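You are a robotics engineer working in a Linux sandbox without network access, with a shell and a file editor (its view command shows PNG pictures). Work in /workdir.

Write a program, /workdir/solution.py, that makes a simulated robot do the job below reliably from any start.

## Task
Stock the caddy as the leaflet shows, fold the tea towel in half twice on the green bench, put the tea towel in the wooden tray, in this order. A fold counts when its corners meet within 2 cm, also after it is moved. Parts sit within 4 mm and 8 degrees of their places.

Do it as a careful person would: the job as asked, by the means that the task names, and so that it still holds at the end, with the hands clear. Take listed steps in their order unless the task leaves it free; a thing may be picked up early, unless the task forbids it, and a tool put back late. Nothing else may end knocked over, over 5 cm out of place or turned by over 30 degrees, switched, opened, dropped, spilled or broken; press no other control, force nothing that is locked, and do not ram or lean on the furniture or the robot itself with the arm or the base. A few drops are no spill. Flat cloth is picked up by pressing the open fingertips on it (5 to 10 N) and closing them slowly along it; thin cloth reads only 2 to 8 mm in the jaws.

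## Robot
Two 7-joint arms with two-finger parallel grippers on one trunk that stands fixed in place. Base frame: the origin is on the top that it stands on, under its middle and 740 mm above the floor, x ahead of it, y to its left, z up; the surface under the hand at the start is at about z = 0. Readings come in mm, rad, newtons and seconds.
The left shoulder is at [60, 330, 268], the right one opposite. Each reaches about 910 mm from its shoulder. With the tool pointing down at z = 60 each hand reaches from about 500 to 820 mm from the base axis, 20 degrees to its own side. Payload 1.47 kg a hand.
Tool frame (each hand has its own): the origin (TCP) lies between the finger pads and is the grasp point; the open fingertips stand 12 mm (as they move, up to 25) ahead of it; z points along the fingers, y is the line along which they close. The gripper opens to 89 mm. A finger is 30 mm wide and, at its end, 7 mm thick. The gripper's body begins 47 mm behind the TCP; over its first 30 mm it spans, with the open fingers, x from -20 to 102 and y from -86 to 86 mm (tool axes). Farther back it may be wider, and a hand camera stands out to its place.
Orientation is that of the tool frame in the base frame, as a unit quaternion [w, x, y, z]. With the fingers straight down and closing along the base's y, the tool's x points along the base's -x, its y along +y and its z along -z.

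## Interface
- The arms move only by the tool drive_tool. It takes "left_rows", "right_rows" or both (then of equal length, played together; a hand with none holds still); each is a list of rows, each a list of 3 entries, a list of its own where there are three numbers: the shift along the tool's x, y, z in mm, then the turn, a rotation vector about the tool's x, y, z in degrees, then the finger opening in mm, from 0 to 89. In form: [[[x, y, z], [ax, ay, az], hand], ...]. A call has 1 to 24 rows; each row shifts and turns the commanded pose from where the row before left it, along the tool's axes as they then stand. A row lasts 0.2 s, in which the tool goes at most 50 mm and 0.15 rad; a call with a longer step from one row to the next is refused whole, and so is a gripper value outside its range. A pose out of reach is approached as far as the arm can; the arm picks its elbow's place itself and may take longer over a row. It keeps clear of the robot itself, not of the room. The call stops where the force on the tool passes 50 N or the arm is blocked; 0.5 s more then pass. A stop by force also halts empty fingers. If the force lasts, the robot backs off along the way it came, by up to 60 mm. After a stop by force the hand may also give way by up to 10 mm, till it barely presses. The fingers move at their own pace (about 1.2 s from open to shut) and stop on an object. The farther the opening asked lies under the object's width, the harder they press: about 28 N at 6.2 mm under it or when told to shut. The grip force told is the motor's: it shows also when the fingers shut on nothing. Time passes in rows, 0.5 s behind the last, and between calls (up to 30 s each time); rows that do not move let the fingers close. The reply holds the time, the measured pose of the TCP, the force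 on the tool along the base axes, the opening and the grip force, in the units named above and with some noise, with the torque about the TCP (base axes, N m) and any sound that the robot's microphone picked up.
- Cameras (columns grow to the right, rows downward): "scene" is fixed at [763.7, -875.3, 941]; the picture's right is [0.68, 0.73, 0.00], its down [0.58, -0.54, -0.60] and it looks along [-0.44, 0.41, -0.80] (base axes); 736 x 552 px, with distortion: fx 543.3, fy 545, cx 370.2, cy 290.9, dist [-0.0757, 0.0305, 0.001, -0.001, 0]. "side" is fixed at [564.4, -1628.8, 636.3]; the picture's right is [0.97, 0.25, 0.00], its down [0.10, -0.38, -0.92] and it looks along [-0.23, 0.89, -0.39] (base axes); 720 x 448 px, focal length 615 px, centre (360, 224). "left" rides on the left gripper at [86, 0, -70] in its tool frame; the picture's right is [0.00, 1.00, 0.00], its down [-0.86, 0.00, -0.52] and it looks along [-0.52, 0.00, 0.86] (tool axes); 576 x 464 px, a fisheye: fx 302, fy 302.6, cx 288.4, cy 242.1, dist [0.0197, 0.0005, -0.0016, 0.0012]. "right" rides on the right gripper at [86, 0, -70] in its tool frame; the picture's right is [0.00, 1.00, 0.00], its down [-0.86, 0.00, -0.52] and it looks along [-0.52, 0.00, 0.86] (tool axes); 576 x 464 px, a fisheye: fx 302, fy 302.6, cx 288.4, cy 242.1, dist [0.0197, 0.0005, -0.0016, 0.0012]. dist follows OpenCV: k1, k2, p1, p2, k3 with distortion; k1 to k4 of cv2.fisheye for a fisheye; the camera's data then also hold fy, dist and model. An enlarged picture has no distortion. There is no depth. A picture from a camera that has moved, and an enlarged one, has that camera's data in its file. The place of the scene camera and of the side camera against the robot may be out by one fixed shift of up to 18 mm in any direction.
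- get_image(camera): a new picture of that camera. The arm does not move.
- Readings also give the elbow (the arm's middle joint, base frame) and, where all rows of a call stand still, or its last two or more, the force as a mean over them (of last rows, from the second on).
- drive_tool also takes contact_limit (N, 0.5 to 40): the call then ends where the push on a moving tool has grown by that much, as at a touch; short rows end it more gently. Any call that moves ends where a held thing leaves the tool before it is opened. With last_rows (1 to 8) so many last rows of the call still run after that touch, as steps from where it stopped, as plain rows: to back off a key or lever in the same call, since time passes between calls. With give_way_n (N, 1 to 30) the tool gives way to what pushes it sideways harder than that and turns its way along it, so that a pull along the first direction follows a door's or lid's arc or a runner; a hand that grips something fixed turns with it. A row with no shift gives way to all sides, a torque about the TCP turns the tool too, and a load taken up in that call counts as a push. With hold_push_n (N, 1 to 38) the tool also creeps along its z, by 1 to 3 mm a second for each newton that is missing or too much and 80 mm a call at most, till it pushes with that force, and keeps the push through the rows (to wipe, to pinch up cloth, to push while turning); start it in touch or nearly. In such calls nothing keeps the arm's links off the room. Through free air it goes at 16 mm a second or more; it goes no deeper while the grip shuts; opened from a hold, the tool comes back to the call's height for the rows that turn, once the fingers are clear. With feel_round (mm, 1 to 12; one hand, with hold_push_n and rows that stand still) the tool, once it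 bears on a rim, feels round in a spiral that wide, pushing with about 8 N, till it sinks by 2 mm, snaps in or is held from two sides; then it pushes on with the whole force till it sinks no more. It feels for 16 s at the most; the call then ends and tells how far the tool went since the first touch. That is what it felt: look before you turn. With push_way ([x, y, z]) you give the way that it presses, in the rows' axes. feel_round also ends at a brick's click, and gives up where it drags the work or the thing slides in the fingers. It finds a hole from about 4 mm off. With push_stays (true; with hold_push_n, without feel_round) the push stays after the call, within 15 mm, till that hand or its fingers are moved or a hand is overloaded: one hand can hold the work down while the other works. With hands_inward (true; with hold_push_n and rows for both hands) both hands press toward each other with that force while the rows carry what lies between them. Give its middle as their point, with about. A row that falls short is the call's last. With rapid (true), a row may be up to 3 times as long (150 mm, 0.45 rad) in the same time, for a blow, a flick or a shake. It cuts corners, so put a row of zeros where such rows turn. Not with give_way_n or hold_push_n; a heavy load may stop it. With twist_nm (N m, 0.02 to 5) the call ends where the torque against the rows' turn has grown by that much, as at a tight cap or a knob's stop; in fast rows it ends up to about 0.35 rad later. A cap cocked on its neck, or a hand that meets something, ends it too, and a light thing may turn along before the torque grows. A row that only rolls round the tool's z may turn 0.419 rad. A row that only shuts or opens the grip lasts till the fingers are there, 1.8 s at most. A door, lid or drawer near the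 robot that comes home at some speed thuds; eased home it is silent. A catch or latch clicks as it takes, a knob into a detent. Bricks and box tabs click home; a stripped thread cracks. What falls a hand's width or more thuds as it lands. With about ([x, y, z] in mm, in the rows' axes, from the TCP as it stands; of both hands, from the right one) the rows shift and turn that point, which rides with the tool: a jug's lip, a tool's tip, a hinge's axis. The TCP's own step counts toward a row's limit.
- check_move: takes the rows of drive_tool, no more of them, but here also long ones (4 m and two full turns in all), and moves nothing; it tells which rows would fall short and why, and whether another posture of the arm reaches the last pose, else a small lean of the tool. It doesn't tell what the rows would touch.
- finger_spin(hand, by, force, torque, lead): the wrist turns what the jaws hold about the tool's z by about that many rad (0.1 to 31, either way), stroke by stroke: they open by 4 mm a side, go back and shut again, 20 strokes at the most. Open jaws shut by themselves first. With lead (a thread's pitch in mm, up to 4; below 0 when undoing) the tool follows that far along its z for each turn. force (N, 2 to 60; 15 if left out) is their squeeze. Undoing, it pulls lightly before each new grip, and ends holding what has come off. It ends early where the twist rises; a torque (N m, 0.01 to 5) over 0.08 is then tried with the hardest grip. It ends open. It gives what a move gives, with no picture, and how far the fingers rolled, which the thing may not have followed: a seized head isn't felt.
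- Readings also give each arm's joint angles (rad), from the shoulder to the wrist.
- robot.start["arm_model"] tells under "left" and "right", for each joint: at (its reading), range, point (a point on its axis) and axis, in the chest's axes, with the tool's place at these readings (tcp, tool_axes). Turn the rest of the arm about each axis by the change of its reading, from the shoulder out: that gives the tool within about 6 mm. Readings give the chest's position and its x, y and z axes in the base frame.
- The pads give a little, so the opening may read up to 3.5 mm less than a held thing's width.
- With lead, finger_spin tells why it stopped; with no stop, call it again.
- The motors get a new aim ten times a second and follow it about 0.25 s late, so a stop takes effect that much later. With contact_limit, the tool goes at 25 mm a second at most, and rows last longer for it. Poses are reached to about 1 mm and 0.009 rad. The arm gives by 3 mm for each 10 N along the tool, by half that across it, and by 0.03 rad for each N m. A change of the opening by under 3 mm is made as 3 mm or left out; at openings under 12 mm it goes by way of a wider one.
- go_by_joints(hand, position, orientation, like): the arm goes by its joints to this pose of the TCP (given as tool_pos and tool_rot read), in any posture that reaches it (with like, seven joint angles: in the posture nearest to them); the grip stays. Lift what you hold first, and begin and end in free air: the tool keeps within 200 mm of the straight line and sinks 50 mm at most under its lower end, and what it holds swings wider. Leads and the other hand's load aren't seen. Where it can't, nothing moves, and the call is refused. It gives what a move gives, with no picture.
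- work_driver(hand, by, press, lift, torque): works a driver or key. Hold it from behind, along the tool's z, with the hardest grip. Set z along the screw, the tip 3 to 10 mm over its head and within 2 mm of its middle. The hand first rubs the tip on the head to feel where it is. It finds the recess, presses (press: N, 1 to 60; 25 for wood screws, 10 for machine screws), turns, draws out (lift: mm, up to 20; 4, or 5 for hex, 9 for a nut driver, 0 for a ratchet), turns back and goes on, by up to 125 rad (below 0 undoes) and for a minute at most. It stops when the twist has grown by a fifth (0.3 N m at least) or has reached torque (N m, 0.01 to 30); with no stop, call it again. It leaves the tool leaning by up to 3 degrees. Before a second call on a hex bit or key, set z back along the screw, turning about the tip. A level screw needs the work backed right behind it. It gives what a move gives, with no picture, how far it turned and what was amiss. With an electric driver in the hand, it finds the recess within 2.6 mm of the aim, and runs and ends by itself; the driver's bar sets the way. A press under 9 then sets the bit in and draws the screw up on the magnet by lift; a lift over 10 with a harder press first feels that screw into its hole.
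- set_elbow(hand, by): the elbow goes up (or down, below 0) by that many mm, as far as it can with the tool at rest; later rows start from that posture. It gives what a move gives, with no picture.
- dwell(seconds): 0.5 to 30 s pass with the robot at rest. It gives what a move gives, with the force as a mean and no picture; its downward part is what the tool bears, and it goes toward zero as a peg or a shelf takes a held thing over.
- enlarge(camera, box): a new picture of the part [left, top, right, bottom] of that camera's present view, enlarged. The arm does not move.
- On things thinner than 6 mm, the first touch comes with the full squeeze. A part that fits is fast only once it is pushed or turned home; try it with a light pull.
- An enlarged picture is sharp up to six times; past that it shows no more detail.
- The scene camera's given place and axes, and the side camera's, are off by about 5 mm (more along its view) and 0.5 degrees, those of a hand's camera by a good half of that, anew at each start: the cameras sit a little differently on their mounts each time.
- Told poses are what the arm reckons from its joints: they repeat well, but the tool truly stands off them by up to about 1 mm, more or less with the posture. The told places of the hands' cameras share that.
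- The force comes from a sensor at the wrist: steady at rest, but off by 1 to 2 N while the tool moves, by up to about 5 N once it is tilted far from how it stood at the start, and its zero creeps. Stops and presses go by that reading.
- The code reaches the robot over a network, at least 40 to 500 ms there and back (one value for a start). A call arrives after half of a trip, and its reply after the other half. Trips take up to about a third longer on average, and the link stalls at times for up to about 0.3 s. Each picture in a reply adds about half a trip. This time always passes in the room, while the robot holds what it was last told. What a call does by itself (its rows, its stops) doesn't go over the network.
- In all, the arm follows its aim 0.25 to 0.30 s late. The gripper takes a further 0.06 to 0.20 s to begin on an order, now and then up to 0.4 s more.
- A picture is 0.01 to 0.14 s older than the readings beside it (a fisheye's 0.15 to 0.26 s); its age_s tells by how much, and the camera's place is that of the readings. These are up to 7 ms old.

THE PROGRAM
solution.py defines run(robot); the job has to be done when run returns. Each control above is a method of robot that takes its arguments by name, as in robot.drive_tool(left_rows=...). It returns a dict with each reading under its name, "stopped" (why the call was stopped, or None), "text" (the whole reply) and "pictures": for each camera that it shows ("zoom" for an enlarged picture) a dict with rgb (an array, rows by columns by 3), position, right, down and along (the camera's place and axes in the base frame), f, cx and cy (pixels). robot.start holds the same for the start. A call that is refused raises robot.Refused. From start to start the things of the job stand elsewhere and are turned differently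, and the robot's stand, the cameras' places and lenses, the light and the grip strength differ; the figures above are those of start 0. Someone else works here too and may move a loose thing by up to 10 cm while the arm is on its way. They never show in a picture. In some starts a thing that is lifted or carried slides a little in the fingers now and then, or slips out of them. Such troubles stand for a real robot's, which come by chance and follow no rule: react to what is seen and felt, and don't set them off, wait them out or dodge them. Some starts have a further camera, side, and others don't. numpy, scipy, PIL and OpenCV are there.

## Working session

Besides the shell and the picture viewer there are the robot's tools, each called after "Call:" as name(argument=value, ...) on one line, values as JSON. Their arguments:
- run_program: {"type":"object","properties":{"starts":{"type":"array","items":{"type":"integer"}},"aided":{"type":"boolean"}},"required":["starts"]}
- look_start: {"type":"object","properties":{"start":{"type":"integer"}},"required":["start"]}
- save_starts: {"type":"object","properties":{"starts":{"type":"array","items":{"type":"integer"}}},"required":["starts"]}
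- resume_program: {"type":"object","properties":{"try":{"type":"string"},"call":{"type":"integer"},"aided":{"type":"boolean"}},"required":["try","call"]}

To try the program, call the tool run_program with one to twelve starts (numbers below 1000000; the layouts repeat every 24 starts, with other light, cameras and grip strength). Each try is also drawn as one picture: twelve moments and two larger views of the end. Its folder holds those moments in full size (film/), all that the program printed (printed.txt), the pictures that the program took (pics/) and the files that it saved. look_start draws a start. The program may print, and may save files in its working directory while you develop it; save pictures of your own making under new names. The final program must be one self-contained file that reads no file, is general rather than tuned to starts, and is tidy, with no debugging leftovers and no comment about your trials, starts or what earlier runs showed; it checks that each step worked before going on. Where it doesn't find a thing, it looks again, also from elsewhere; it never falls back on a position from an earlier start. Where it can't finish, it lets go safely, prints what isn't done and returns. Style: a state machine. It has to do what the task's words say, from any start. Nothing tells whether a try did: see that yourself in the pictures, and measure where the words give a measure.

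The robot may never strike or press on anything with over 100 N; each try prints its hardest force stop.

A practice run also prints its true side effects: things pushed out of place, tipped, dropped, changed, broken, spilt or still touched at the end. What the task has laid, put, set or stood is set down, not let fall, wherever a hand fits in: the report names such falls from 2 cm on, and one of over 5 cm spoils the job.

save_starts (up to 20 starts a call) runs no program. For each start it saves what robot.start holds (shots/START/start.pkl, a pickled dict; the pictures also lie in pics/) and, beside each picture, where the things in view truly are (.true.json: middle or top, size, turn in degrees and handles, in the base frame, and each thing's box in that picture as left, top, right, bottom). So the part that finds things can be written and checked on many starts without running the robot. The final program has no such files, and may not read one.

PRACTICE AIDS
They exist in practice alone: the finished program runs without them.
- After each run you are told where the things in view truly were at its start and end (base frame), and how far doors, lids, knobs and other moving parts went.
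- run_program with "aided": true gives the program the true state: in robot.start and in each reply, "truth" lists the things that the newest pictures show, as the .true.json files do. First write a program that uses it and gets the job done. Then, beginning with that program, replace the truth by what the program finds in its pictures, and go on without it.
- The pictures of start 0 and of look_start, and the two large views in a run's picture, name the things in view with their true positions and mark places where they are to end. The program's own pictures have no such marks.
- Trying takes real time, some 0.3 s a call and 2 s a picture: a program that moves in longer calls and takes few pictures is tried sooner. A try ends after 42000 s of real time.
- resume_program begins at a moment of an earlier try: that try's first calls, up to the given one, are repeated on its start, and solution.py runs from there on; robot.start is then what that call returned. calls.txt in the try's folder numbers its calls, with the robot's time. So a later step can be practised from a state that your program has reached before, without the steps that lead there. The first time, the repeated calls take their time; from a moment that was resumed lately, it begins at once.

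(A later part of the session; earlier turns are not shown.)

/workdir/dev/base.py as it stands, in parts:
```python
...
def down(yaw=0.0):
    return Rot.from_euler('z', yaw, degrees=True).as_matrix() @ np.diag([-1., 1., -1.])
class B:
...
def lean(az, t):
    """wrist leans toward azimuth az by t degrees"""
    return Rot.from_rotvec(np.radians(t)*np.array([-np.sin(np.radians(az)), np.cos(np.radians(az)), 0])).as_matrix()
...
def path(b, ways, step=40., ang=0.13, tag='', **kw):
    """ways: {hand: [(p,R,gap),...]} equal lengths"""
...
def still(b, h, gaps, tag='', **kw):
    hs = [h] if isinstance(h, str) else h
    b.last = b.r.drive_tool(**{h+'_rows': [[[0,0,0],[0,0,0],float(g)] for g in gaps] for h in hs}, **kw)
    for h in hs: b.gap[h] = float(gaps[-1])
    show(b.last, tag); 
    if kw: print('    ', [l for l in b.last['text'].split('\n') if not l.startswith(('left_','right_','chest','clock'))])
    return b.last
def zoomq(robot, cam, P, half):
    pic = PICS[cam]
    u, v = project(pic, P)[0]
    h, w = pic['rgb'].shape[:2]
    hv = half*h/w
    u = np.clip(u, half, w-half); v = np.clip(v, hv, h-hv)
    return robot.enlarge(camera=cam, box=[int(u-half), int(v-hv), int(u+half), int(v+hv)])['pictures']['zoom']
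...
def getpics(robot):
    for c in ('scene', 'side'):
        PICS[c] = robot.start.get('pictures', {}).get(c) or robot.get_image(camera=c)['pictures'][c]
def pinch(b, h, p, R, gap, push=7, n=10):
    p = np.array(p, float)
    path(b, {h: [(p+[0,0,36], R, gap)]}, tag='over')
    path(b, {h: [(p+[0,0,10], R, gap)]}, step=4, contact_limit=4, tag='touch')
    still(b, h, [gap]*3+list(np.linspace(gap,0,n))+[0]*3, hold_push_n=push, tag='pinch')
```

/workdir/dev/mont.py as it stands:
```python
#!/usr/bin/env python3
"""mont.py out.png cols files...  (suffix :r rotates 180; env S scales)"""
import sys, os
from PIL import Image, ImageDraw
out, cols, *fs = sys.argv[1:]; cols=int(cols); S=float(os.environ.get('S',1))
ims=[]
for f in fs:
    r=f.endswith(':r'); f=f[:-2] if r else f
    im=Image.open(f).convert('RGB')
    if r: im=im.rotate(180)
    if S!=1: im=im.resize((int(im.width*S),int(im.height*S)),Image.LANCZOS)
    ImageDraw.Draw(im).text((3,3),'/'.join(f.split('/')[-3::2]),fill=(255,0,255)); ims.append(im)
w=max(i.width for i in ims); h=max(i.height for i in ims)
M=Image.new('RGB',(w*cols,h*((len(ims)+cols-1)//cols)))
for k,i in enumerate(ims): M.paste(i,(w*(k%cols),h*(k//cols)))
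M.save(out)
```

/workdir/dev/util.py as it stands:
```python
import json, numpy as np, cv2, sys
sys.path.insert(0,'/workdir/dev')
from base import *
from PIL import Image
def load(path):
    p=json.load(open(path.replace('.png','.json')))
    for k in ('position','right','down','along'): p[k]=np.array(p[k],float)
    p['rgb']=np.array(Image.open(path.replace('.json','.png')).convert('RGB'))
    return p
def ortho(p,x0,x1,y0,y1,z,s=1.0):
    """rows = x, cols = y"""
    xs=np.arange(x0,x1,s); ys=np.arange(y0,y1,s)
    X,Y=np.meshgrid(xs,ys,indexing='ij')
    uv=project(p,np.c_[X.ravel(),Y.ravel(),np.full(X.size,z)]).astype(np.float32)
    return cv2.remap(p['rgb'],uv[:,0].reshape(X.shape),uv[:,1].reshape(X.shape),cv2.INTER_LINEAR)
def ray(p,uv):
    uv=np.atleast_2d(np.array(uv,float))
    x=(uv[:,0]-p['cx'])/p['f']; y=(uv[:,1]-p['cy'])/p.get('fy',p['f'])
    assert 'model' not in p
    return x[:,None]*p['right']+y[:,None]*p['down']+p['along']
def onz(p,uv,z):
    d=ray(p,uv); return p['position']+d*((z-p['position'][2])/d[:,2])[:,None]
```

View /workdir/tmp/a.png

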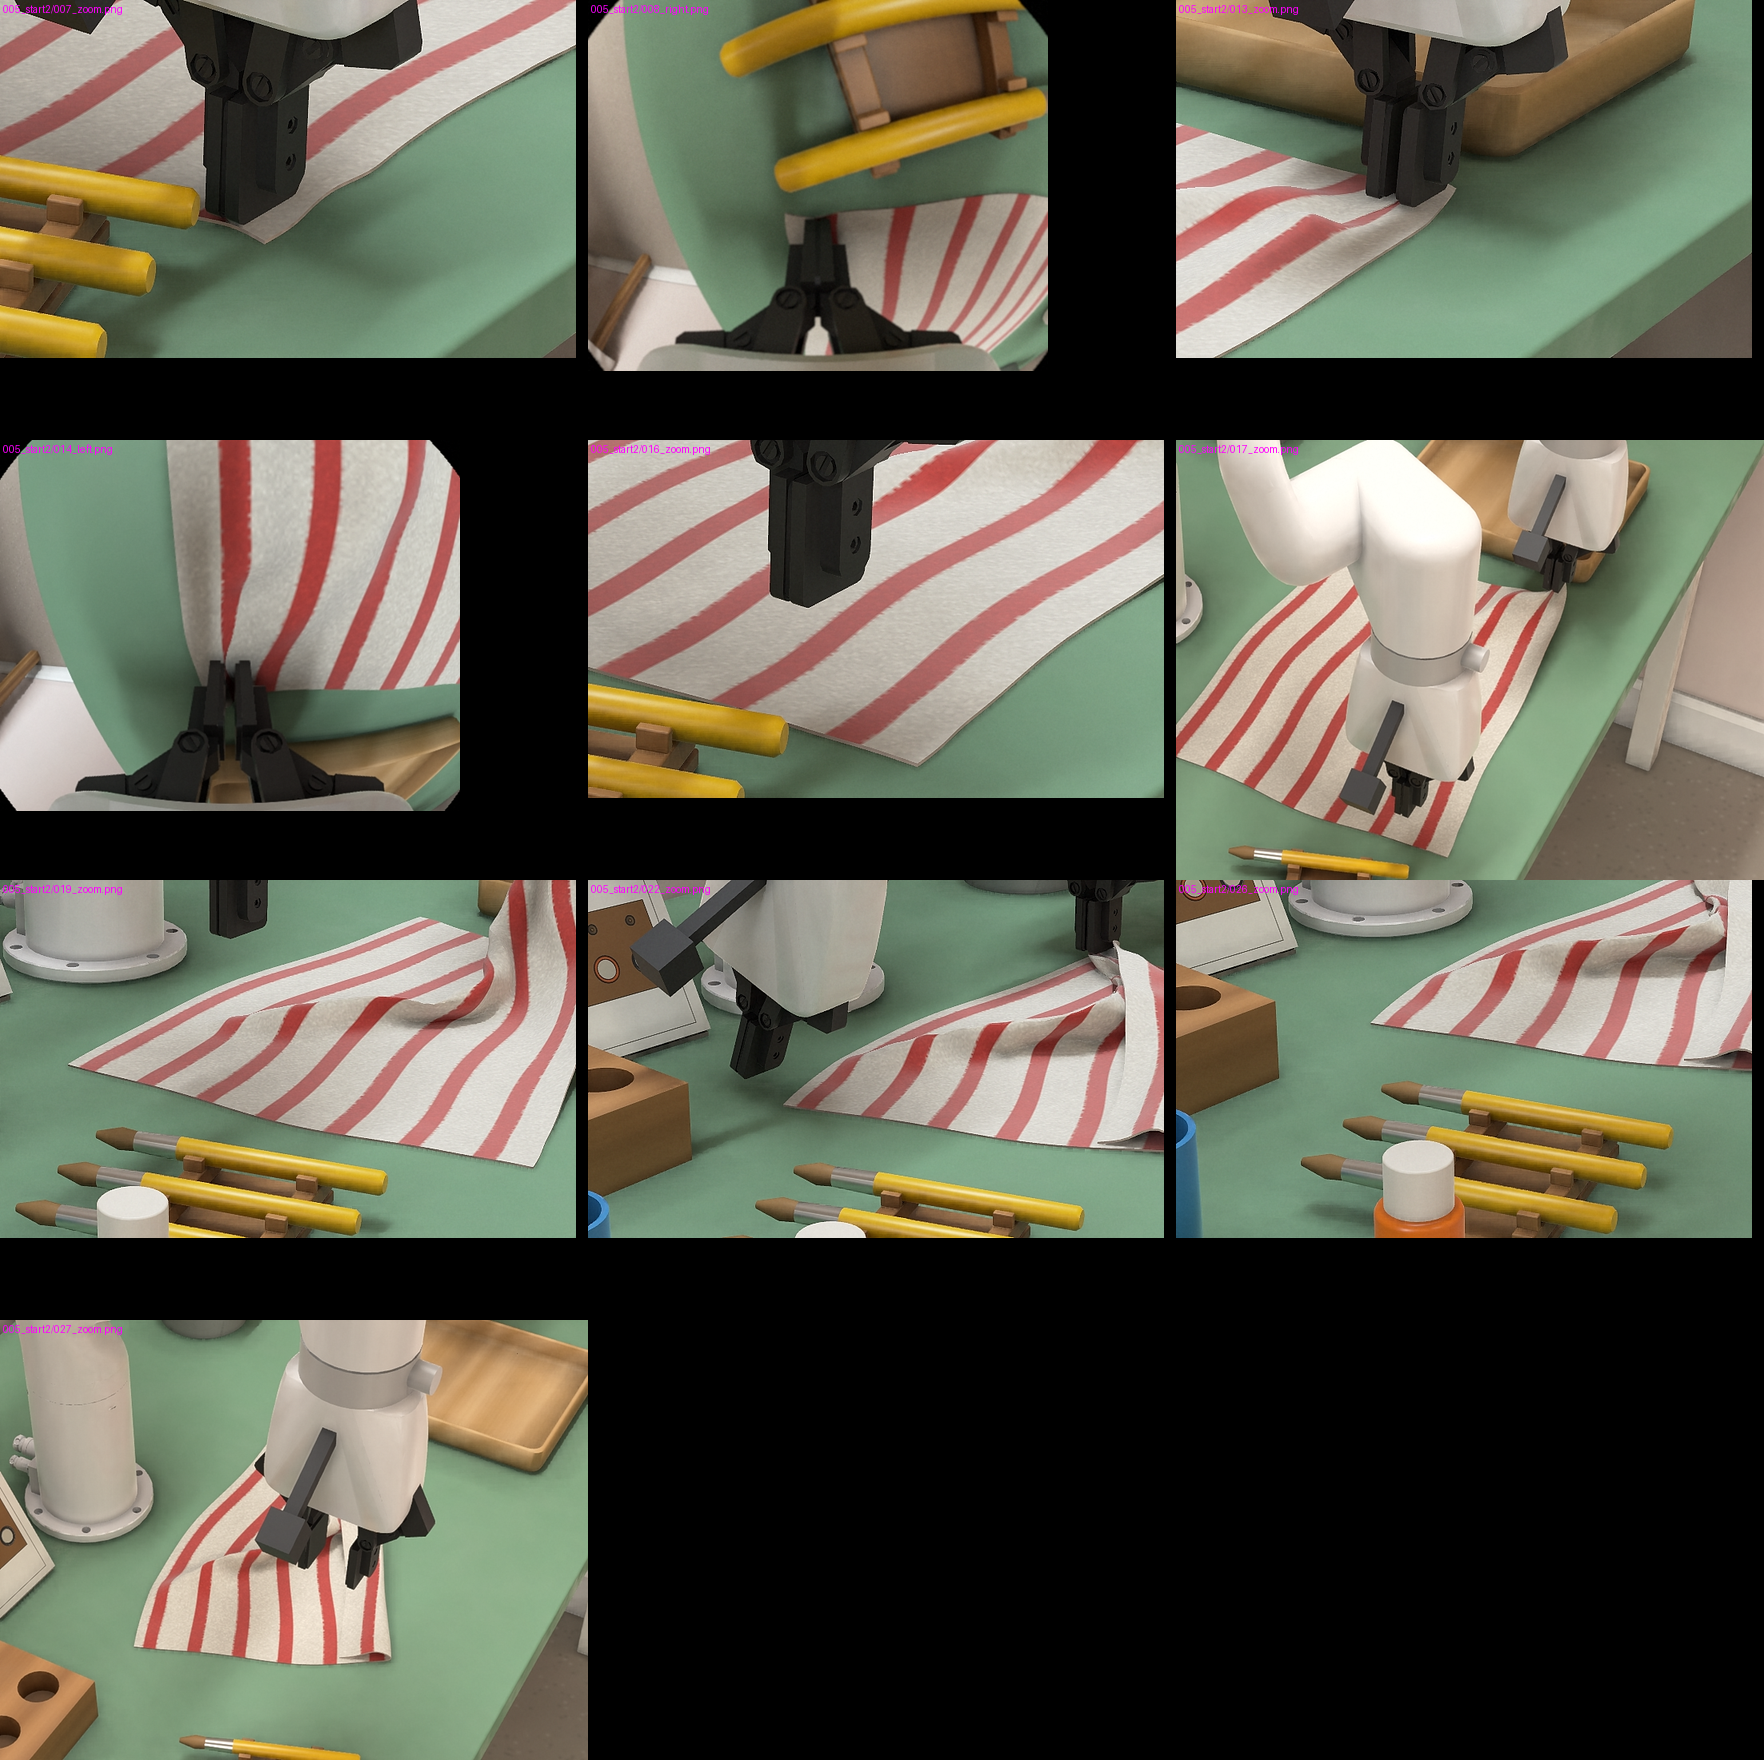

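```bash
cd /workdir; R=runs/005_start2; ls $R/film; python3 -c "
from PIL import Image; print(Image.open('$R/film/11_39s.png').size)"; dev/mont.py tmp/a.png 2 $R/film/11_*.png shots/18/pics/000_scene.png shots/15/pics/000_scene.png shots/2/pics/000_side.png shots/9/pics/000_side.png shots/14/pics/000_side.png
```

```text
00_0s.png
01_6s.png
02_6s.png
03_13s.png
04_13s.png
05_26s.png
06_26s.png
07_34s.png
08_34s.png
09_39s.png
10_39s.png
11_39s.png
(640, 400)
```

View /workdir/tmp/a.png

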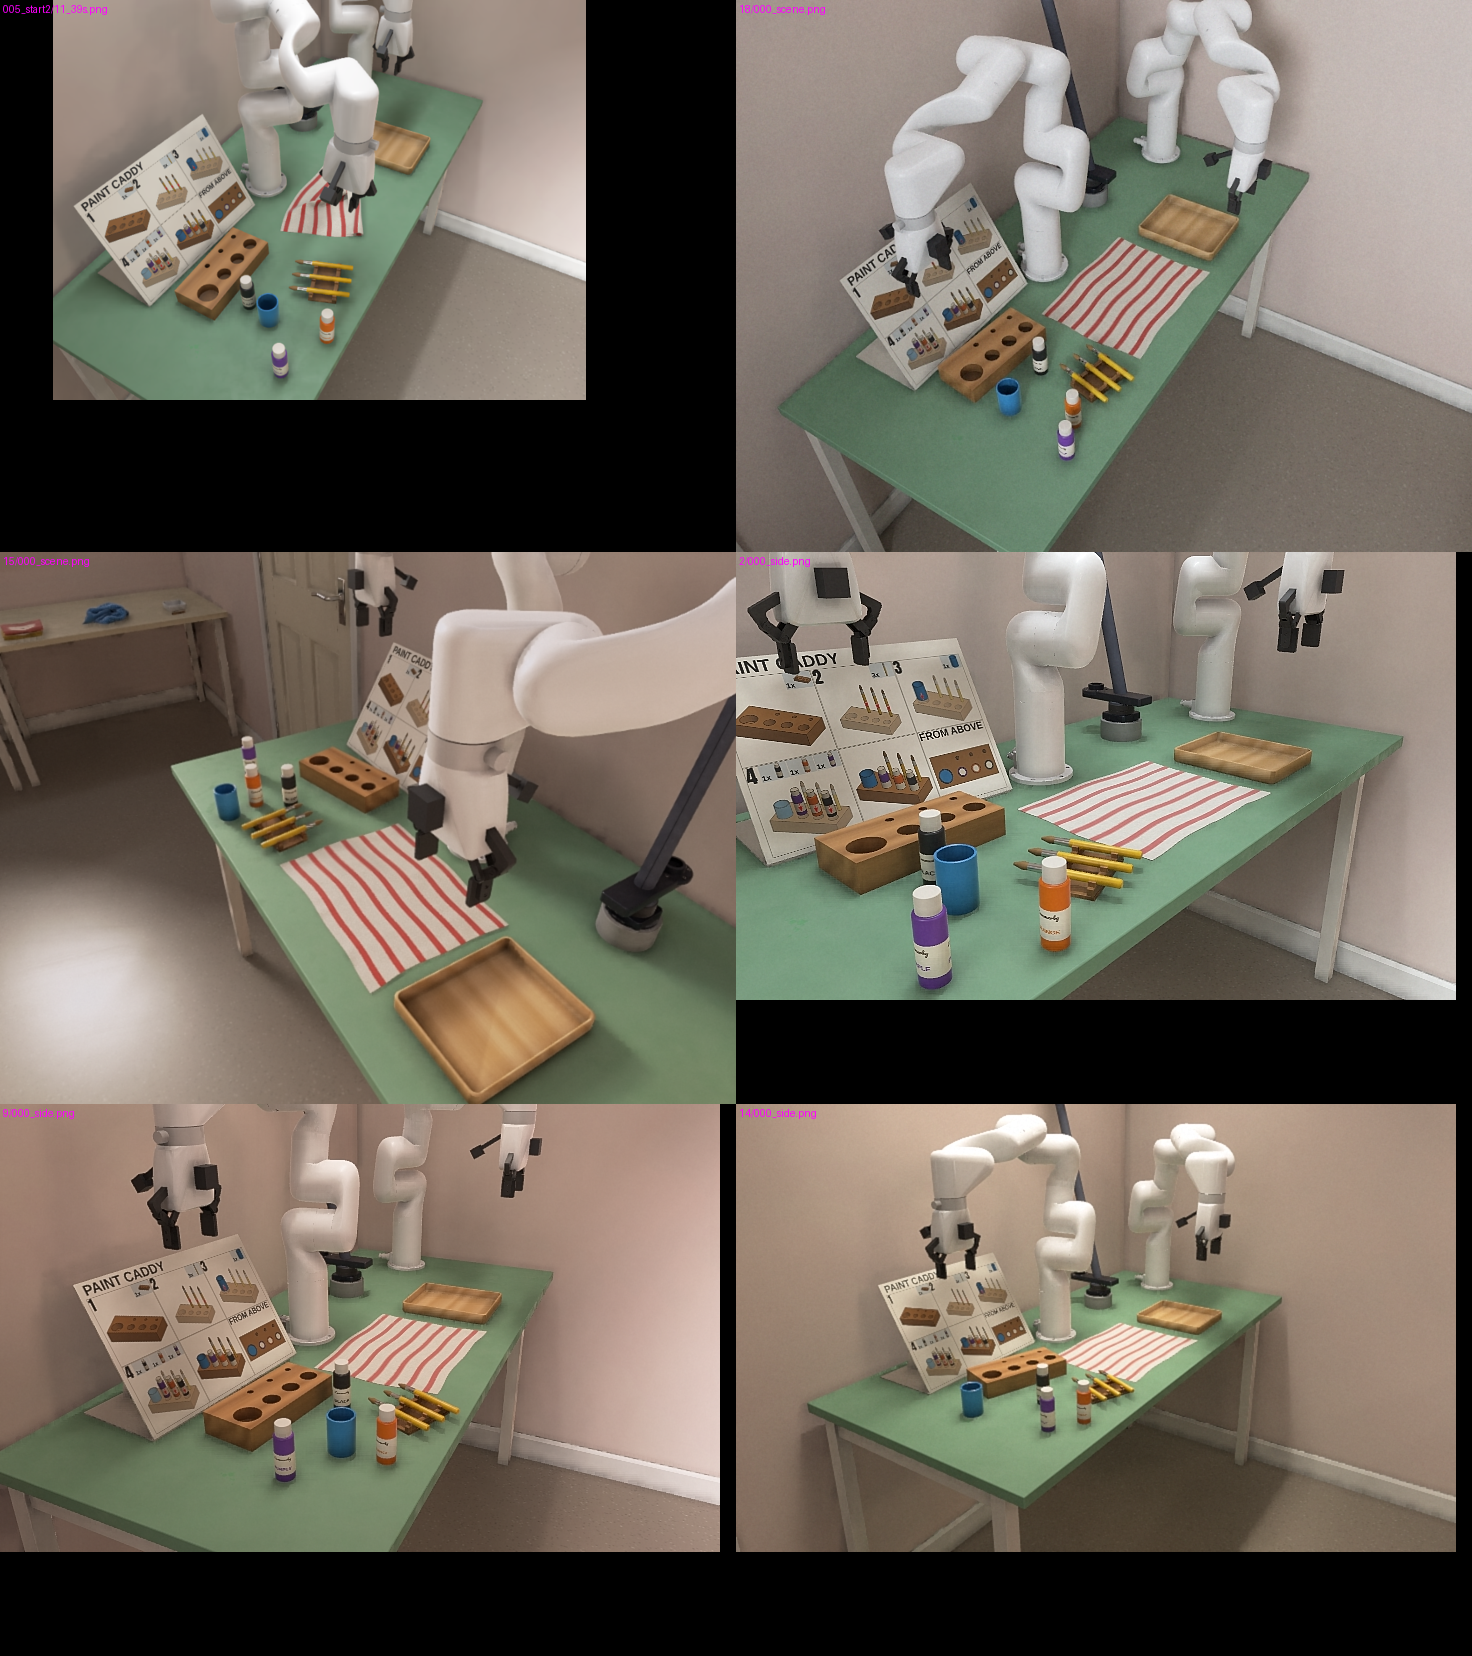

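```bash
cd /workdir; python3 - <<'EOF'
import sys; sys.path.insert(0,'/workdir/dev')
from util import *
np.set_printoptions(precision=0,suppress=True)
def rays(p,uv):
    K=np.array([[p['f'],0,p['cx']],[0,p.get('fy',p['f']),p['cy']],[0,0,1]])
    n=cv2.undistortPoints(np.array(uv,float).reshape(-1,1,2),K,np.array(p.get('dist',[0]*5),float)).reshape(-1,2)
    return n[:,:1]*p['right']+n[:,1:]*p['down']+p['along']
def hit(p,uv,ax,val):
    d=rays(p,uv); return p['position']+d*((val-p['position'][ax])/d[:,ax])[:,None]
p=load('shots/18/pics/000_scene.png'); print(p['position'])
print('floor/wall',hit(p,[[1300-736,346],[1460-736,408]],2,-740))
print('corner',hit(p,[[1113-736,50]],1,500))
print('pole',hit(p,[[1047-736,2],[1072-736,90],[1095-736,172]],1,0))
p=load('shots/14/pics/000_side.png')
print('floor/wall',hit(p,[[1300-736,1482-1104],[1440-736,1525-1104]],2,-740))
print('corner',hit(p,[[1124-736,1180-1104]],1,500))
print('pole',hit(p,[[1060-736,1108-1104],[1101-736,1272-1104]],1,0))
p=load('shots/15/pics/000_scene.png'); print(p['position'])
print('pole',hit(p,[[730,720-552],[655,880-552]],1,0))
print('floor/wall back',hit(p,[[175,715-552],[235,745-552]],2,-740))
EOF
cat dev/base.py > solution.py; cat >> solution.py <<'EOF'
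def corners(robot, tag, half=130, at=(330,-300,0)):
    r = robot.get_image(camera='scene')
    for t in r['truth']['things'] if isinstance(r['truth'], dict) else r['truth']:
        if t['name'] == 'tea towel':
            c = np.array(t['own_corners']); d = np.linalg.norm(c[:,None]-c[None], axis=2)
            print('##', tag, c.astype(int).tolist(), 'd01 %.0f d23 %.0f max %.0f' % (d[0,1], d[2,3], d.max()), t['centre'], t['top_z'], t['lies_open'])
            return c
def run(robot):
    b = B(robot); getpics(robot)
    v = {454.8: 0, 455.0: 1, 462.4: 2, 462.9: 3}[robot.start['left_tool_pos'][0]]
    g1, g2, g3, push = [(40,40,40,7), (30,30,30,7), (40,60,60,10), (30,50,50,5)][v]
    print('variant', v, g1, g2, g3, push)
    L, R = down(90), down(270)
    pl, pr = np.array([307,-143,0.]), np.array([299,-463,0.])
    path(b, {'right': [([300,-650,300], down(0), g1), ([330,-550,200], down(130), g1), (pr+[0,0,120], R, g1), (pr+[0,0,33], R, g1)], 'left': [([420,-100,250], down(0), g1), ([400,-120,200], L, g1), (pl+[0,0,120], L, g1), (pl+[0,0,33], L, g1)]})
    path(b, {'right': [(pr+[0,0,26], R, g1)], 'left': [(pl+[0,0,26], L, g1)]}, step=4)
    still(b, ['left','right'], [g1]*3+list(np.linspace(g1,0,8))+[0]*2, hold_push_n=push, tag='pinch')
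    def both(ws, **kw):
        path(b, {'right': [(pr+[dx,-s,z], lean(0,t)@R, 0) for dx,s,z,t in ws], 'left': [(pl+[dx,s,z], lean(0,t)@L, 0) for dx,s,z,t in ws]}, **kw)
    both([(0,1,60,0),(-15,2,185,0)], step=15)
    zoomq(robot,'side',[300,-380,80],110)
    both([(0,2,150,0),(60,2,95,10),(125,1,34,20)], step=12)
    zoomq(robot,'side',[380,-400,30],110)
    still(b, ['left','right'], [10,20,30,30])
    path(b, {'right': [(pr+[150,0,90], lean(0,20)@R, 30),([430,-400,260], down(180), g2)], 'left': [(pl+[150,0,90], lean(0,20)@L, 30),([500,100,280], down(45), 30)]})
    zoomq(robot,'side',[380,-350,0],110)
    c = corners(robot, 'fold1')
    robot.get_image(camera='right')
    R = down(180)
    p = np.array([c[:,0].mean()+70, c[:,1].mean(), 0])
    pinch(b, 'right', p, R, g2, push, 8)
    zoomq(robot,'side',p+[0,0,20],70)
    path(b, {'right': [(p+[0,0,60], R, 0), (p+[0,15,225], R, 0)]}, step=15)
    zoomq(robot,'side',p+[0,0,100],110)
    path(b, {'right': [(p+[0,0,185], R, 0), (p+[0,-80,110], R, 0), (p+[0,-160,38], lean(-90,20)@R, 0)]}, step=12)
    zoomq(robot,'side',p+[0,-100,20],110)
    still(b, 'right', [10,20,30,30])
    path(b, {'right': [(p+[0,-185,100], lean(-90,20)@R, 30), ([430,-400,260], down(180), g3)]})
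    c = corners(robot, 'fold2')
    robot.get_image(camera='right')
    zoomq(robot,'side',p+[0,-100,20],110)
    p = np.array([p[0], c[:,1].mean()-175+g3/2+14, 0])
    pinch(b, 'right', p, R, g3, push, 8)
    zoomq(robot,'side',p+[0,0,20],70)
    R2 = down(270)
    path(b, {'right': [(p+[0,10,60], R, 0), (p+[0,100,190], R, 0), (p+[0,140,240], R, 0)]}, step=15)
    zoomq(robot,'side',p+[0,140,130],110)
    path(b, {'right': [([300,-100,240], R2, 0), ([245,10,240], R2, 0)]}, step=20)
    path(b, {'right': [([235,10,185], R2, 0), ([255,10,150], R2, 0), ([375,10,45], R2, 0)]}, step=12)
    zoomq(robot,'scene',[320,10,20],70)
    still(b, 'right', [10,20,30,30])
    path(b, {'right': [([385,10,120], R2, 30), ([400,-100,260], down(180), 30)]})
    c = corners(robot, 'tray')
    zoomq(robot,'scene',[320,10,20],70)
EOF
```

```text
[  952. -1480.  1268.]
floor/wall [[ 618.  486. -740.]
 [1220.  500. -740.]]
corner [[-236.  500.  232.]]
pole [[-135.    0.  577.]
 [ -66.    0.  348.]
 [   5.   -0.  106.]]
floor/wall [[ 688.  471. -740.]
 [1193.  484. -740.]]
corner [[-187.  500.  401.]]
pole [[-140.    0.  690.]
 [  27.    0.  146.]]
[721. 330. 687.]
pole [[-85.   0. 388.]
 [-50.   0. 105.]]
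floor/wall back [[   74. -3246.  -740.]
 [ -114. -2588.  -740.]]
```

Call:
run_program(starts=[2,3,4,5], aided=true)

```text
start 2: the program ran to its end; ended at 77 s after 39 calls; force stops 0; side effects: none; picture: runs/006_start2/film.png
truly, at the start (base frame, mm): paint caddy middle [162.0, -681.0, 23.0], turned 90.0 degrees; rinsing beaker middle [330.0, -733.0, 35.0], turned 93.0 degrees; purple paint bottle middle [425.0, -835.0, 50.0], turned 171.0 degrees; orange paint bottle middle [474.0, -712.0, 50.0], turned -174.0 degrees; black paint bottle middle [265.0, -722.0, 50.0], turned -157.0 degrees; stubby brush middle [402.0, -619.0, 22.0], turned 110.0 degrees; stubby brush middle [388.0, -580.0, 22.0], turned 110.0 degrees; stubby brush middle [374.0, -540.0, 22.0], turned 110.0 degrees; tea towel middle [300.0, -306.0, 1.0], its own corners [[449.0, -121.0, 1.0], [166.0, -119.0, 1.0], [157.0, -482.0, 1.0], [440.0, -485.0, 1.0]], 100% lying open; green bench top [170.0, -280.0, 0.0], turned 90.0 degrees; towel tray top [320.0, 10.0, 5.0], turned 90.0 degrees; leaflet middle [-25.0, -631.0, 133.0], turned 86.0 degrees; wooden tray middle [320.0, 10.0, 15.0], turned 90.0 degrees; brush rest middle [397.0, -577.0, 12.0], turned 110.0 degrees
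truly, at the end (base frame, mm): paint caddy middle [162.0, -681.0, 23.0], turned 90.0 degrees; rinsing beaker middle [330.0, -733.0, 35.0], turned 93.0 degrees; purple paint bottle middle [425.0, -835.0, 50.0], turned 171.0 degrees; orange paint bottle middle [474.0, -712.0, 50.0], turned -174.0 degrees; black paint bottle middle [265.0, -722.0, 50.0], turned -157.0 degrees; stubby brush middle [402.0, -619.0, 22.0], turned 110.0 degrees; stubby brush middle [388.0, -580.0, 22.0], turned 110.0 degrees; stubby brush middle [374.0, -540.0, 22.0], turned 110.0 degrees; tea towel middle [309.0, 7.0, 22.0], its own corners [[257.0, -29.0, 6.0], [256.0, -62.0, 8.0], [254.0, -62.0, 6.0], [313.0, -54.0, 6.0]], 26% lying open; green bench top [170.0, -280.0, 0.0], turned 90.0 degrees; towel tray top [320.0, 10.0, 5.0], turned 90.0 degrees; wooden tray middle [320.0, 10.0, 15.0], turned 90.0 degrees
371.9, -300.3, 35.6] F[0.2, 0.2, 0.1] gap 39.2 0.1
touch 34.0 stopped in row 5 (right hand): the force on the tool changed by as much as was asked; the commanded pose now lies on the row's line, as far along as the tool got l: [500.0, 98.6, 280.3] F[0.0, -0.5, -0.7] gap 30.0 0.0 r: [373.1, -300.8, 26.4] F[0.6, 0.0, 1.5] gap 39.5 0.2
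pinch 39.0 None l: [500.0, 98.6, 280.3] F[-0.1, -0.3, -0.8] gap 30.0 0.0 r: [373.7, -300.9, 26.9] F[0.2, -0.6, 7.4] gap 2.0 26.4
     ["right joints allow a turn about the tool's z of: [2.967, -3.142]"]
 42.6 None l: [500.1, 98.6, 280.3] F[-0.1, -0.4, -0.8] gap 30.0 0.1 r: [371.4, -285.5, 223.2] F[0.4, 0.1, -0.3] gap 2.0 27.1
 47.9 None l: [500.0, 98.6, 280.3] F[-0.1, -0.5, -0.7] gap 30.0 0.0 r: [371.3, -460.9, 37.7] F[0.5, 0.6, 0.3] gap 2.0 27.3
 50.2 None l: [500.1, 98.6, 280.3] F[0.0, -0.4, -0.9] gap 30.0 0.1 r: [371.0, -460.4, 37.5] F[0.6, 0.5, 0.0] gap 30.0 0.0
 52.1 None l: [500.1, 98.6, 280.2] F[0.1, -0.4, -0.9] gap 30.0 0.1 r: [431.4, -400.5, 260.4] F[0.6, -0.4, -0.3] gap 40.0 0.1
## fold2 [[447, -236, 1], [306, -294, 1], [289, -312, 1], [381, -333, 1]] d01 152 d23 94 max 175 [389.0, -369.0, 8.0] 36.0 0.33
over 54.2 None l: [500.0, 98.5, 280.3] F[0.1, -0.3, -1.0] gap 30.0 0.2 r: [370.4, -435.0, 35.6] F[0.4, 0.0, 0.5] gap 40.5 0.0
touch 55.7 stopped in row 5 (right hand): the force on the tool changed by as much as was asked; the commanded pose now lies on the row's line, as far along as the tool got l: [500.1, 98.5, 280.3] F[0.0, -0.6, -0.8] gap 30.0 0.1 r: [371.9, -435.0, 27.3] F[0.6, 0.0, 2.0] gap 40.5 0.1
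pinch 59.8 None l: [500.0, 98.6, 280.3] F[0.2, -0.5, -0.9] gap 30.0 0.0 r: [373.1, -436.0, 28.5] F[0.4, -0.1, 7.3] gap 8.0 25.4
     ["right joints allow a turn about the tool's z of: [3.316, -2.618]"]
 64.3 None l: [500.1, 98.5, 280.3] F[0.1, -0.4, -1.0] gap 30.0 0.0 r: [370.9, -293.6, 236.6] F[0.4, 0.0, -0.4] gap 3.2 13.1
 69.0 None l: [500.1, 98.6, 280.3] F[0.0, -0.4, -0.9] gap 30.0 0.0 r: [244.4, 10.4, 239.1] F[0.0, -0.1, -0.3] gap 3.2 12.0
 74.2 None l: [500.1, 98.6, 280.3] F[-0.1, -0.4, -0.9] gap 30.0 0.1 r: [375.8, 9.9, 45.6] F[0.1, 0.0, 1.6] gap 3.2 12.7
 76.2 None l: [500.1, 98.6, 280.3] F[0.1, -0.2, -1.0] gap 30.0 0.2 r: [375.7, 9.6, 45.3] F[0.4, 0.1, 0.1] gap 30.0 0.1
 77.2 None l: [500.1, 98.5, 280.3] F[0.0, -0.7, -0.9] gap 30.0 0.1 r: [382.4, 9.6, 101.2] F[0.2, -0.1, -0.3] gap 30.0 0.0
## tray [[257, -29, 6], [256, -62, 8], [254, -62, 6], [313, -54, 6]] d01 33 d23 60 max 61 [309.0, 7.0, 22.0] 65.0 0.26

start 3: the program ran to its end; ended at 113 s after 39 calls; force stops 0; side effects: none; picture: runs/006_start3/film.png
truly, at the start (base frame, mm): paint caddy middle [192.0, -643.0, 23.0], turned 87.0 degrees; rinsing beaker middle [372.0, -759.0, 35.0], turned 86.0 degrees; purple paint bottle middle [477.0, -761.0, 50.0], turned -157.0 degrees; orange paint bottle middle [310.0, -605.0, 50.0], turned 165.0 degrees; black paint bottle middle [353.0, -672.0, 50.0], turned -164.0 degrees; stubby brush middle [444.0, -601.0, 22.0], turned 111.0 degrees; stubby brush middle [429.0, -562.0, 22.0], turned 111.0 degrees; stubby brush middle [414.0, -522.0, 22.0], turned 111.0 degrees; tea towel middle [300.0, -306.0, 1.0], its own corners [[449.0, -121.0, 1.0], [166.0, -119.0, 1.0], [157.0, -482.0, 1.0], [440.0, -485.0, 1.0]], 100% lying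 open; green bench top [170.0, -280.0, 0.0], turned 90.0 degrees; towel tray top [320.0, 10.0, 5.0], turned 90.0 degrees; leaflet middle [-11.0, -643.0, 133.0], turned 98.0 degrees; wooden tray middle [320.0, 10.0, 15.0], turned 90.0 degrees
truly, at the end (base frame, mm): paint caddy middle [192.0, -643.0, 23.0], turned 87.0 degrees; rinsing beaker middle [372.0, -759.0, 35.0], turned 86.0 degrees; purple paint bottle middle [477.0, -761.0, 50.0], turned -157.0 degrees; orange paint bottle middle [310.0, -605.0, 50.0], turned 165.0 degrees; black paint bottle middle [353.0, -672.0, 50.0], turned -164.0 degrees; stubby brush middle [452.0, -610.0, 22.0], turned 112.0 degrees; stubby brush middle [436.0, -571.0, 22.0], turned 113.0 degrees; stubby brush middle [418.0, -534.0, 22.0], turned 113.0 degrees; tea towel middle [347.0, -401.0, 12.0], its own corners [[425.0, -451.0, 11.0], [319.0, -227.0, 1.0], [341.0, -504.0, 1.0], [379.0, -364.0, 1.0]], 46% lying open; green bench top [170.0, -280.0, 0.0], turned 90.0 degrees; towel tray top [320.0, 10.0, 5.0], turned 90.0 degrees; wooden tray middle [320.0, 10.0, 15.0], turned 90.0 degrees
6.1] F[0.9, -0.2, 0.1] gap 29.6 0.1
touch 40.1 stopped in row 5 (right hand): the force on the tool changed by as much as was asked; the commanded pose now lies on the row's line, as far along as the tool got l: [500.2, 99.1, 280.4] F[0.0, 0.1, -0.3] gap 29.6 0.0 r: [378.2, -361.1, 27.0] F[0.6, 0.1, 1.6] gap 29.6 0.3
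pinch 45.2 None l: [500.2, 99.1, 280.4] F[-0.1, 0.0, -0.4] gap 29.6 0.1 r: [379.4, -362.0, 27.7] F[0.3, -0.6, 7.5] gap 2.0 24.5
     ["right joints allow a turn about the tool's z of: [3.142, -2.967]"]
 49.1 None l: [500.2, 99.1, 280.4] F[0.3, 0.2, -0.4] gap 29.6 0.1 r: [377.4, -346.8, 222.7] F[0.5, -0.3, -0.6] gap 2.0 24.9
 54.7 None l: [500.2, 99.1, 280.5] F[0.2, 0.1, -0.5] gap 29.6 0.0 r: [378.8, -523.1, 41.1] F[-2.2, 1.4, 7.9] gap 2.0 24.8
 57.6 None l: [500.2, 99.1, 280.4] F[0.0, 0.1, -0.5] gap 29.6 0.0 r: [379.3, -524.5, 42.7] F[-1.4, -0.5, 3.0] gap 30.4 0.1
 59.9 None l: [500.2, 99.1, 280.4] F[0.1, 0.0, -0.4] gap 29.6 0.0 r: [429.9, -397.7, 255.5] F[0.7, -0.3, -0.9] gap 29.6 0.1
## fold2 [[425, -451, 11], [319, -227, 1], [341, -504, 1], [378, -365, 1]] d01 248 d23 144 max 278 [347.0, -401.0, 12.0] 64.0 0.46
over 62.8 None l: [500.1, 99.1, 280.4] F[0.2, -0.2, -0.4] gap 29.6 0.1 r: [379.5, -536.3, 38.8] F[0.3, -2.6, 6.3] gap 32.4 2.1
touch 64.4 stopped in row 5 (right hand): the force on the tool changed by as much as was asked; the commanded pose now lies on the row's line, as far along as the tool got l: [500.3, 99.2, 280.4] F[0.1, 0.2, -0.4] gap 29.6 0.1 r: [377.6, -534.3, 27.6] F[1.4, -0.2, 3.4] gap 32.8 0.8
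pinch 92.9 None l: [500.2, 99.1, 280.4] F[0.1, 0.0, -0.8] gap 29.6 0.0 r: [378.0, -534.0, 26.9] F[-0.1, -0.9, 5.9] gap 24.0 18.9
     ["right joints allow a turn about the tool's z of: [4.363, -2.443]"]
 97.7 None l: [500.2, 99.1, 280.4] F[0.1, 0.2, -0.5] gap 29.6 0.1 r: [377.5, -390.4, 238.7] F[0.4, -0.1, 0.1] gap 0.0 20.1
 103.2 None l: [500.2, 99.0, 280.4] F[0.2, 0.1, -0.4] gap 29.6 0.1 r: [245.4, 10.6, 241.9] F[0.9, -0.3, -0.8] gap 0.0 20.3
 108.5 None l: [500.2, 99.1, 280.4] F[0.0, -0.1, -0.6] gap 29.6 0.1 r: [376.0, 10.5, 44.3] F[0.7, 0.1, -0.9] gap 0.0 19.5
 110.8 None l: [500.2, 99.1, 280.4] F[0.0, -0.1, -0.6] gap 29.6 0.1 r: [375.6, 10.6, 44.4] F[0.7, 0.2, -0.8] gap 29.6 0.0
 112.2 None l: [500.2, 99.1, 280.4] F[0.1, 0.1, -0.5] gap 29.6 0.1 r: [382.5, 10.5, 99.8] F[0.5, 0.2, -0.5] gap 29.6 0.0
## tray [[425, -451, 11], [319, -227, 1], [341, -504, 1], [379, -364, 1]] d01 248 d23 145 max 278 [347.0, -401.0, 12.0] 63.0 0.46

start 4: the program ran to its end; ended at 80 s after 39 calls; force stops 0; side effects: none; picture: runs/006_start4/film.png
truly, at the start (base frame, mm): paint caddy middle [155.0, -664.0, 23.0], turned 78.0 degrees; rinsing beaker middle [307.0, -774.0, 35.0], turned 100.0 degrees; purple paint bottle middle [331.0, -856.0, 50.0], turned -142.0 degrees; orange paint bottle middle [398.0, -725.0, 50.0], turned -159.0 degrees; black paint bottle middle [317.0, -693.0, 50.0], turned 168.0 degrees; stubby brush middle [431.0, -611.0, 22.0], turned 112.0 degrees; stubby brush middle [416.0, -572.0, 22.0], turned 112.0 degrees; stubby brush middle [401.0, -533.0, 22.0], turned 112.0 degrees; tea towel middle [300.0, -306.0, 1.0], its own corners [[449.0, -121.0, 1.0], [166.0, -119.0, 1.0], [157.0, -482.0, 1.0], [441.0, -484.0, 1.0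]], 100% lying open; green bench top [170.0, -280.0, 0.0], turned 90.0 degrees; towel tray top [320.0, 10.0, 5.0], turned 90.0 degrees; leaflet middle [-37.0, -630.0, 133.0], turned 90.0 degrees; wooden tray middle [320.0, 10.0, 15.0], turned 90.0 degrees
truly, at the end (base frame, mm): paint caddy middle [155.0, -664.0, 23.0], turned 78.0 degrees; rinsing beaker middle [307.0, -774.0, 35.0], turned 100.0 degrees; purple paint bottle middle [331.0, -856.0, 50.0], turned -142.0 degrees; orange paint bottle middle [398.0, -725.0, 50.0], turned -159.0 degrees; black paint bottle middle [317.0, -693.0, 50.0], turned 168.0 degrees; stubby brush middle [431.0, -611.0, 22.0], turned 112.0 degrees; stubby brush middle [416.0, -572.0, 22.0], turned 112.0 degrees; stubby brush middle [401.0, -533.0, 22.0], turned 112.0 degrees; tea towel middle [339.0, 14.0, 18.0], its own corners [[237.0, -24.0, 9.0], [268.0, -43.0, 8.0], [265.0, -60.0, 6.0], [246.0, -22.0, 7.0]], 22% lying open; green bench top [170.0, -280.0, 0.0], turned 90.0 degrees; towel tray top [320.0, 10.0, 5.0], turned 90.0 degrees; wooden tray middle [320.0, 10.0, 15.0], turned 90.0 degrees
.3, 36.2] F[0.0, -0.2, -0.1] gap 60.5 0.1
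touch 35.2 stopped in row 6 (right hand): the force on the tool changed by as much as was asked; the commanded pose now lies on the row's line, as far along as the tool got l: [499.3, 99.6, 280.4] F[-0.2, 0.1, -0.4] gap 30.0 0.1 r: [372.0, -299.8, 23.1] F[0.2, -0.2, 1.5] gap 60.5 0.2
pinch 40.2 None l: [499.3, 99.6, 280.4] F[-0.1, 0.0, -0.4] gap 30.0 0.0 r: [374.4, -300.3, 26.9] F[0.0, -2.6, 10.0] gap 9.5 24.5
     ["right joints allow a turn about the tool's z of: [2.967, -3.142]"]
 44.0 None l: [499.3, 99.6, 280.4] F[-0.1, 0.1, -0.4] gap 30.0 0.1 r: [369.3, -286.2, 221.6] F[0.2, 0.2, -0.3] gap 9.2 23.0
 49.3 None l: [499.3, 99.6, 280.4] F[-0.1, 0.0, -0.5] gap 30.0 0.0 r: [370.1, -460.4, 37.0] F[-0.5, -0.3, 0.1] gap 9.2 23.9
 51.3 None l: [499.3, 99.6, 280.4] F[-0.1, 0.1, -0.4] gap 30.0 0.0 r: [369.8, -460.1, 37.2] F[-0.2, -0.2, -0.4] gap 30.0 0.1
 53.4 None l: [499.3, 99.7, 280.4] F[-0.1, 0.1, -0.5] gap 30.0 0.1 r: [429.9, -400.5, 260.3] F[-0.2, 0.0, -0.4] gap 59.9 0.1
## fold2 [[357, -261, 1], [329, -285, 1], [289, -317, 1], [336, -290, 1]] d01 37 d23 54 max 88 [376.0, -382.0, 9.0] 33.0 0.3
over 55.6 None l: [499.2, 99.6, 280.4] F[-0.1, 0.1, -0.5] gap 30.0 0.2 r: [371.9, -419.5, 35.4] F[0.0, 0.0, -0.3] gap 60.5 0.0
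touch 57.3 stopped in row 5 (right hand): the force on the tool changed by as much as was asked; the commanded pose now lies on the row's line, as far along as the tool got l: [499.3, 99.6, 280.4] F[-0.1, 0.1, -0.5] gap 30.0 0.0 r: [372.5, -419.2, 25.4] F[-0.5, 0.6, 3.2] gap 56.8 2.9
pinch 62.3 None l: [499.3, 99.6, 280.4] F[-0.1, 0.0, -0.6] gap 30.0 0.0 r: [374.5, -420.4, 28.7] F[0.3, -0.1, 10.5] gap 12.0 23.5
     ["right joints allow a turn about the tool's z of: [3.316, -2.793]"]
 66.8 None l: [499.3, 99.6, 280.4] F[-0.2, 0.1, -0.4] gap 30.0 0.1 r: [369.6, -277.7, 235.6] F[0.2, 0.1, -0.4] gap 11.5 22.6
 71.6 None l: [499.3, 99.6, 280.4] F[-0.2, 0.0, -0.5] gap 30.0 0.2 r: [245.2, 10.6, 238.8] F[0.0, 0.0, -0.3] gap 8.7 14.6
 76.8 None l: [499.3, 99.6, 280.4] F[-0.1, -0.1, -0.5] gap 30.0 0.0 r: [376.7, 10.0, 44.3] F[-0.1, 0.1, 1.4] gap 8.7 14.7
 78.8 None l: [499.3, 99.6, 280.4] F[-0.1, -0.1, -0.6] gap 30.0 0.0 r: [376.3, 9.6, 44.1] F[0.1, 0.1, -0.1] gap 29.7 0.1
 79.8 None l: [499.3, 99.5, 280.4] F[-0.3, -0.1, -0.5] gap 30.0 0.2 r: [381.6, 9.6, 96.2] F[0.2, -0.5, 0.1] gap 29.7 0.0
## tray [[237, -24, 9], [268, -43, 8], [265, -60, 6], [246, -22, 7]] d01 36 d23 42 max 46 [339.0, 14.0, 18.0] 52.0 0.22

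start 5: the program ran to its end; ended at 95 s after 39 calls; force stops 0; side effects: none; picture: runs/006_start5/film.png
truly, at the start (base frame, mm): paint caddy middle [169.0, -615.0, 23.0], turned 91.0 degrees; rinsing beaker middle [196.0, -850.0, 35.0], turned 82.0 degrees; purple paint bottle middle [465.0, -760.0, 50.0], turned -170.0 degrees; orange paint bottle middle [393.0, -692.0, 50.0], turned 168.0 degrees; black paint bottle middle [335.0, -712.0, 50.0], turned 172.0 degrees; stubby brush middle [430.0, -621.0, 22.0], turned 82.0 degrees; stubby brush middle [436.0, -580.0, 22.0], turned 82.0 degrees; stubby brush middle [442.0, -538.0, 22.0], turned 82.0 degrees; tea towel middle [300.0, -306.0, 1.0], its own corners [[449.0, -121.0, 1.0], [166.0, -119.0, 1.0], [157.0, -482.0, 1.0], [440.0, -485.0, 1.0]], 100% lying open; green bench top [170.0, -280.0, 0.0], turned 90.0 degrees; towel tray top [320.0, 10.0, 5.0], turned 90.0 degrees; leaflet middle [-44.0, -644.0, 133.0], turned 95.0 degrees; wooden tray middle [320.0, 10.0, 15.0], turned 90.0 degrees
truly, at the end (base frame, mm): paint caddy middle [169.0, -615.0, 23.0], turned 91.0 degrees; rinsing beaker middle [196.0, -850.0, 35.0], turned 82.0 degrees; purple paint bottle middle [465.0, -760.0, 50.0], turned -170.0 degrees; orange paint bottle middle [393.0, -692.0, 50.0], turned 168.0 degrees; black paint bottle middle [335.0, -712.0, 50.0], turned 172.0 degrees; stubby brush middle [430.0, -621.0, 22.0], turned 82.0 degrees; stubby brush middle [436.0, -580.0, 22.0], turned 82.0 degrees; stubby brush middle [442.0, -538.0, 22.0], turned 82.0 degrees; tea towel middle [302.0, -18.0, 24.0], its own corners [[280.0, 89.0, 8.0], [186.0, -85.0, 33.0], [318.0, -130.0, 32.0],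 [288.0, 48.0, 7.0]], 27% lying open; green bench top [170.0, -280.0, 0.0], turned 90.0 degrees; towel tray top [320.0, 10.0, 5.0], turned 90.0 degrees; wooden tray middle [320.0, 10.0, 15.0], turned 90.0 degrees
 29.9 0.1 r: [377.1, -300.1, 36.5] F[0.1, 0.4, 0.1] gap 49.7 0.0
touch 44.6 stopped in row 5 (right hand): the force on the tool changed by as much as was asked; the commanded pose now lies on the row's line, as far along as the tool got l: [499.8, 99.5, 279.6] F[0.5, -0.1, 0.2] gap 29.9 0.2 r: [378.5, -300.6, 24.8] F[-0.4, 0.2, 1.0] gap 49.7 0.0
pinch 49.8 None l: [499.8, 99.5, 279.6] F[0.5, -0.1, 0.1] gap 29.9 0.1 r: [378.9, -300.3, 26.3] F[-0.4, 1.5, 5.1] gap 2.3 18.1
     ["right joints allow a turn about the tool's z of: [2.967, -3.142]"]
 53.6 None l: [499.8, 99.5, 279.5] F[0.3, -0.1, 0.1] gap 29.9 0.2 r: [376.5, -287.6, 223.6] F[0.3, 0.0, -0.2] gap 2.3 18.0
 59.0 None l: [499.8, 99.5, 279.6] F[0.4, -0.2, 0.1] gap 29.9 0.0 r: [377.4, -461.3, 38.1] F[0.1, 0.2, 0.3] gap 2.3 17.9
 61.3 None l: [499.8, 99.5, 279.6] F[0.4, -0.2, 0.1] gap 29.9 0.0 r: [377.2, -461.1, 37.9] F[-0.2, 0.2, 0.2] gap 29.9 0.1
 63.3 None l: [499.8, 99.5, 279.5] F[0.4, -0.1, 0.1] gap 29.9 0.1 r: [429.9, -399.8, 259.8] F[0.1, 0.0, 0.1] gap 49.9 0.1
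## fold2 [[463, -347, 1], [348, -255, 28], [245, -339, 1], [438, -319, 1]] d01 150 d23 194 max 218 [351.0, -360.0, 18.0] 49.0 0.28
over 65.6 None l: [499.7, 99.5, 279.6] F[0.3, -0.1, 0.1] gap 29.9 0.0 r: [377.2, -450.9, 36.4] F[0.5, 0.1, -0.1] gap 49.9 0.0
touch 67.1 stopped in row 5 (right hand): the force on the tool changed by as much as was asked; the commanded pose now lies on the row's line, as far along as the tool got l: [499.8, 99.5, 279.6] F[0.3, -0.2, 0.2] gap 29.9 0.1 r: [378.2, -450.7, 27.7] F[0.3, 0.1, 1.3] gap 49.9 0.1
pinch 76.8 None l: [499.8, 99.5, 279.6] F[0.3, -0.1, 0.2] gap 29.9 0.1 r: [378.6, -450.9, 29.2] F[0.1, 1.1, 5.4] gap 7.5 3.4
     ["right joints allow a turn about the tool's z of: [3.316, -2.618]"]
 81.4 None l: [499.8, 99.5, 279.5] F[0.3, -0.1, 0.3] gap 29.9 0.2 r: [378.8, -310.4, 238.9] F[0.1, 0.4, -0.4] gap 3.9 28.2
 86.4 None l: [499.8, 99.5, 279.6] F[0.3, -0.1, 0.2] gap 29.9 0.1 r: [244.8, 10.1, 239.8] F[0.2, 0.1, -0.4] gap 3.6 27.5
 91.6 None l: [499.8, 99.5, 279.6] F[0.4, 0.1, 0.2] gap 29.9 0.1 r: [375.7, 8.6, 43.6] F[-0.1, 0.2, 0.1] gap 3.6 27.8
 94.0 None l: [499.8, 99.5, 279.5] F[0.3, -0.1, 0.1] gap 29.9 0.0 r: [375.7, 9.0, 43.4] F[0.1, 0.3, 0.1] gap 29.6 0.0
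 95.1 None l: [499.8, 99.5, 279.5] F[0.4, 0.1, 0.2] gap 29.9 0.1 r: [382.2, 9.8, 103.3] F[0.2, 0.5, 0.2] gap 29.6 0.1
## tray [[280, 89, 8], [186, -85, 33], [318, -130, 32], [288, 48, 7]] d01 199 d23 182 max 224 [302.0, -18.0, 24.0] 61.0 0.27
```

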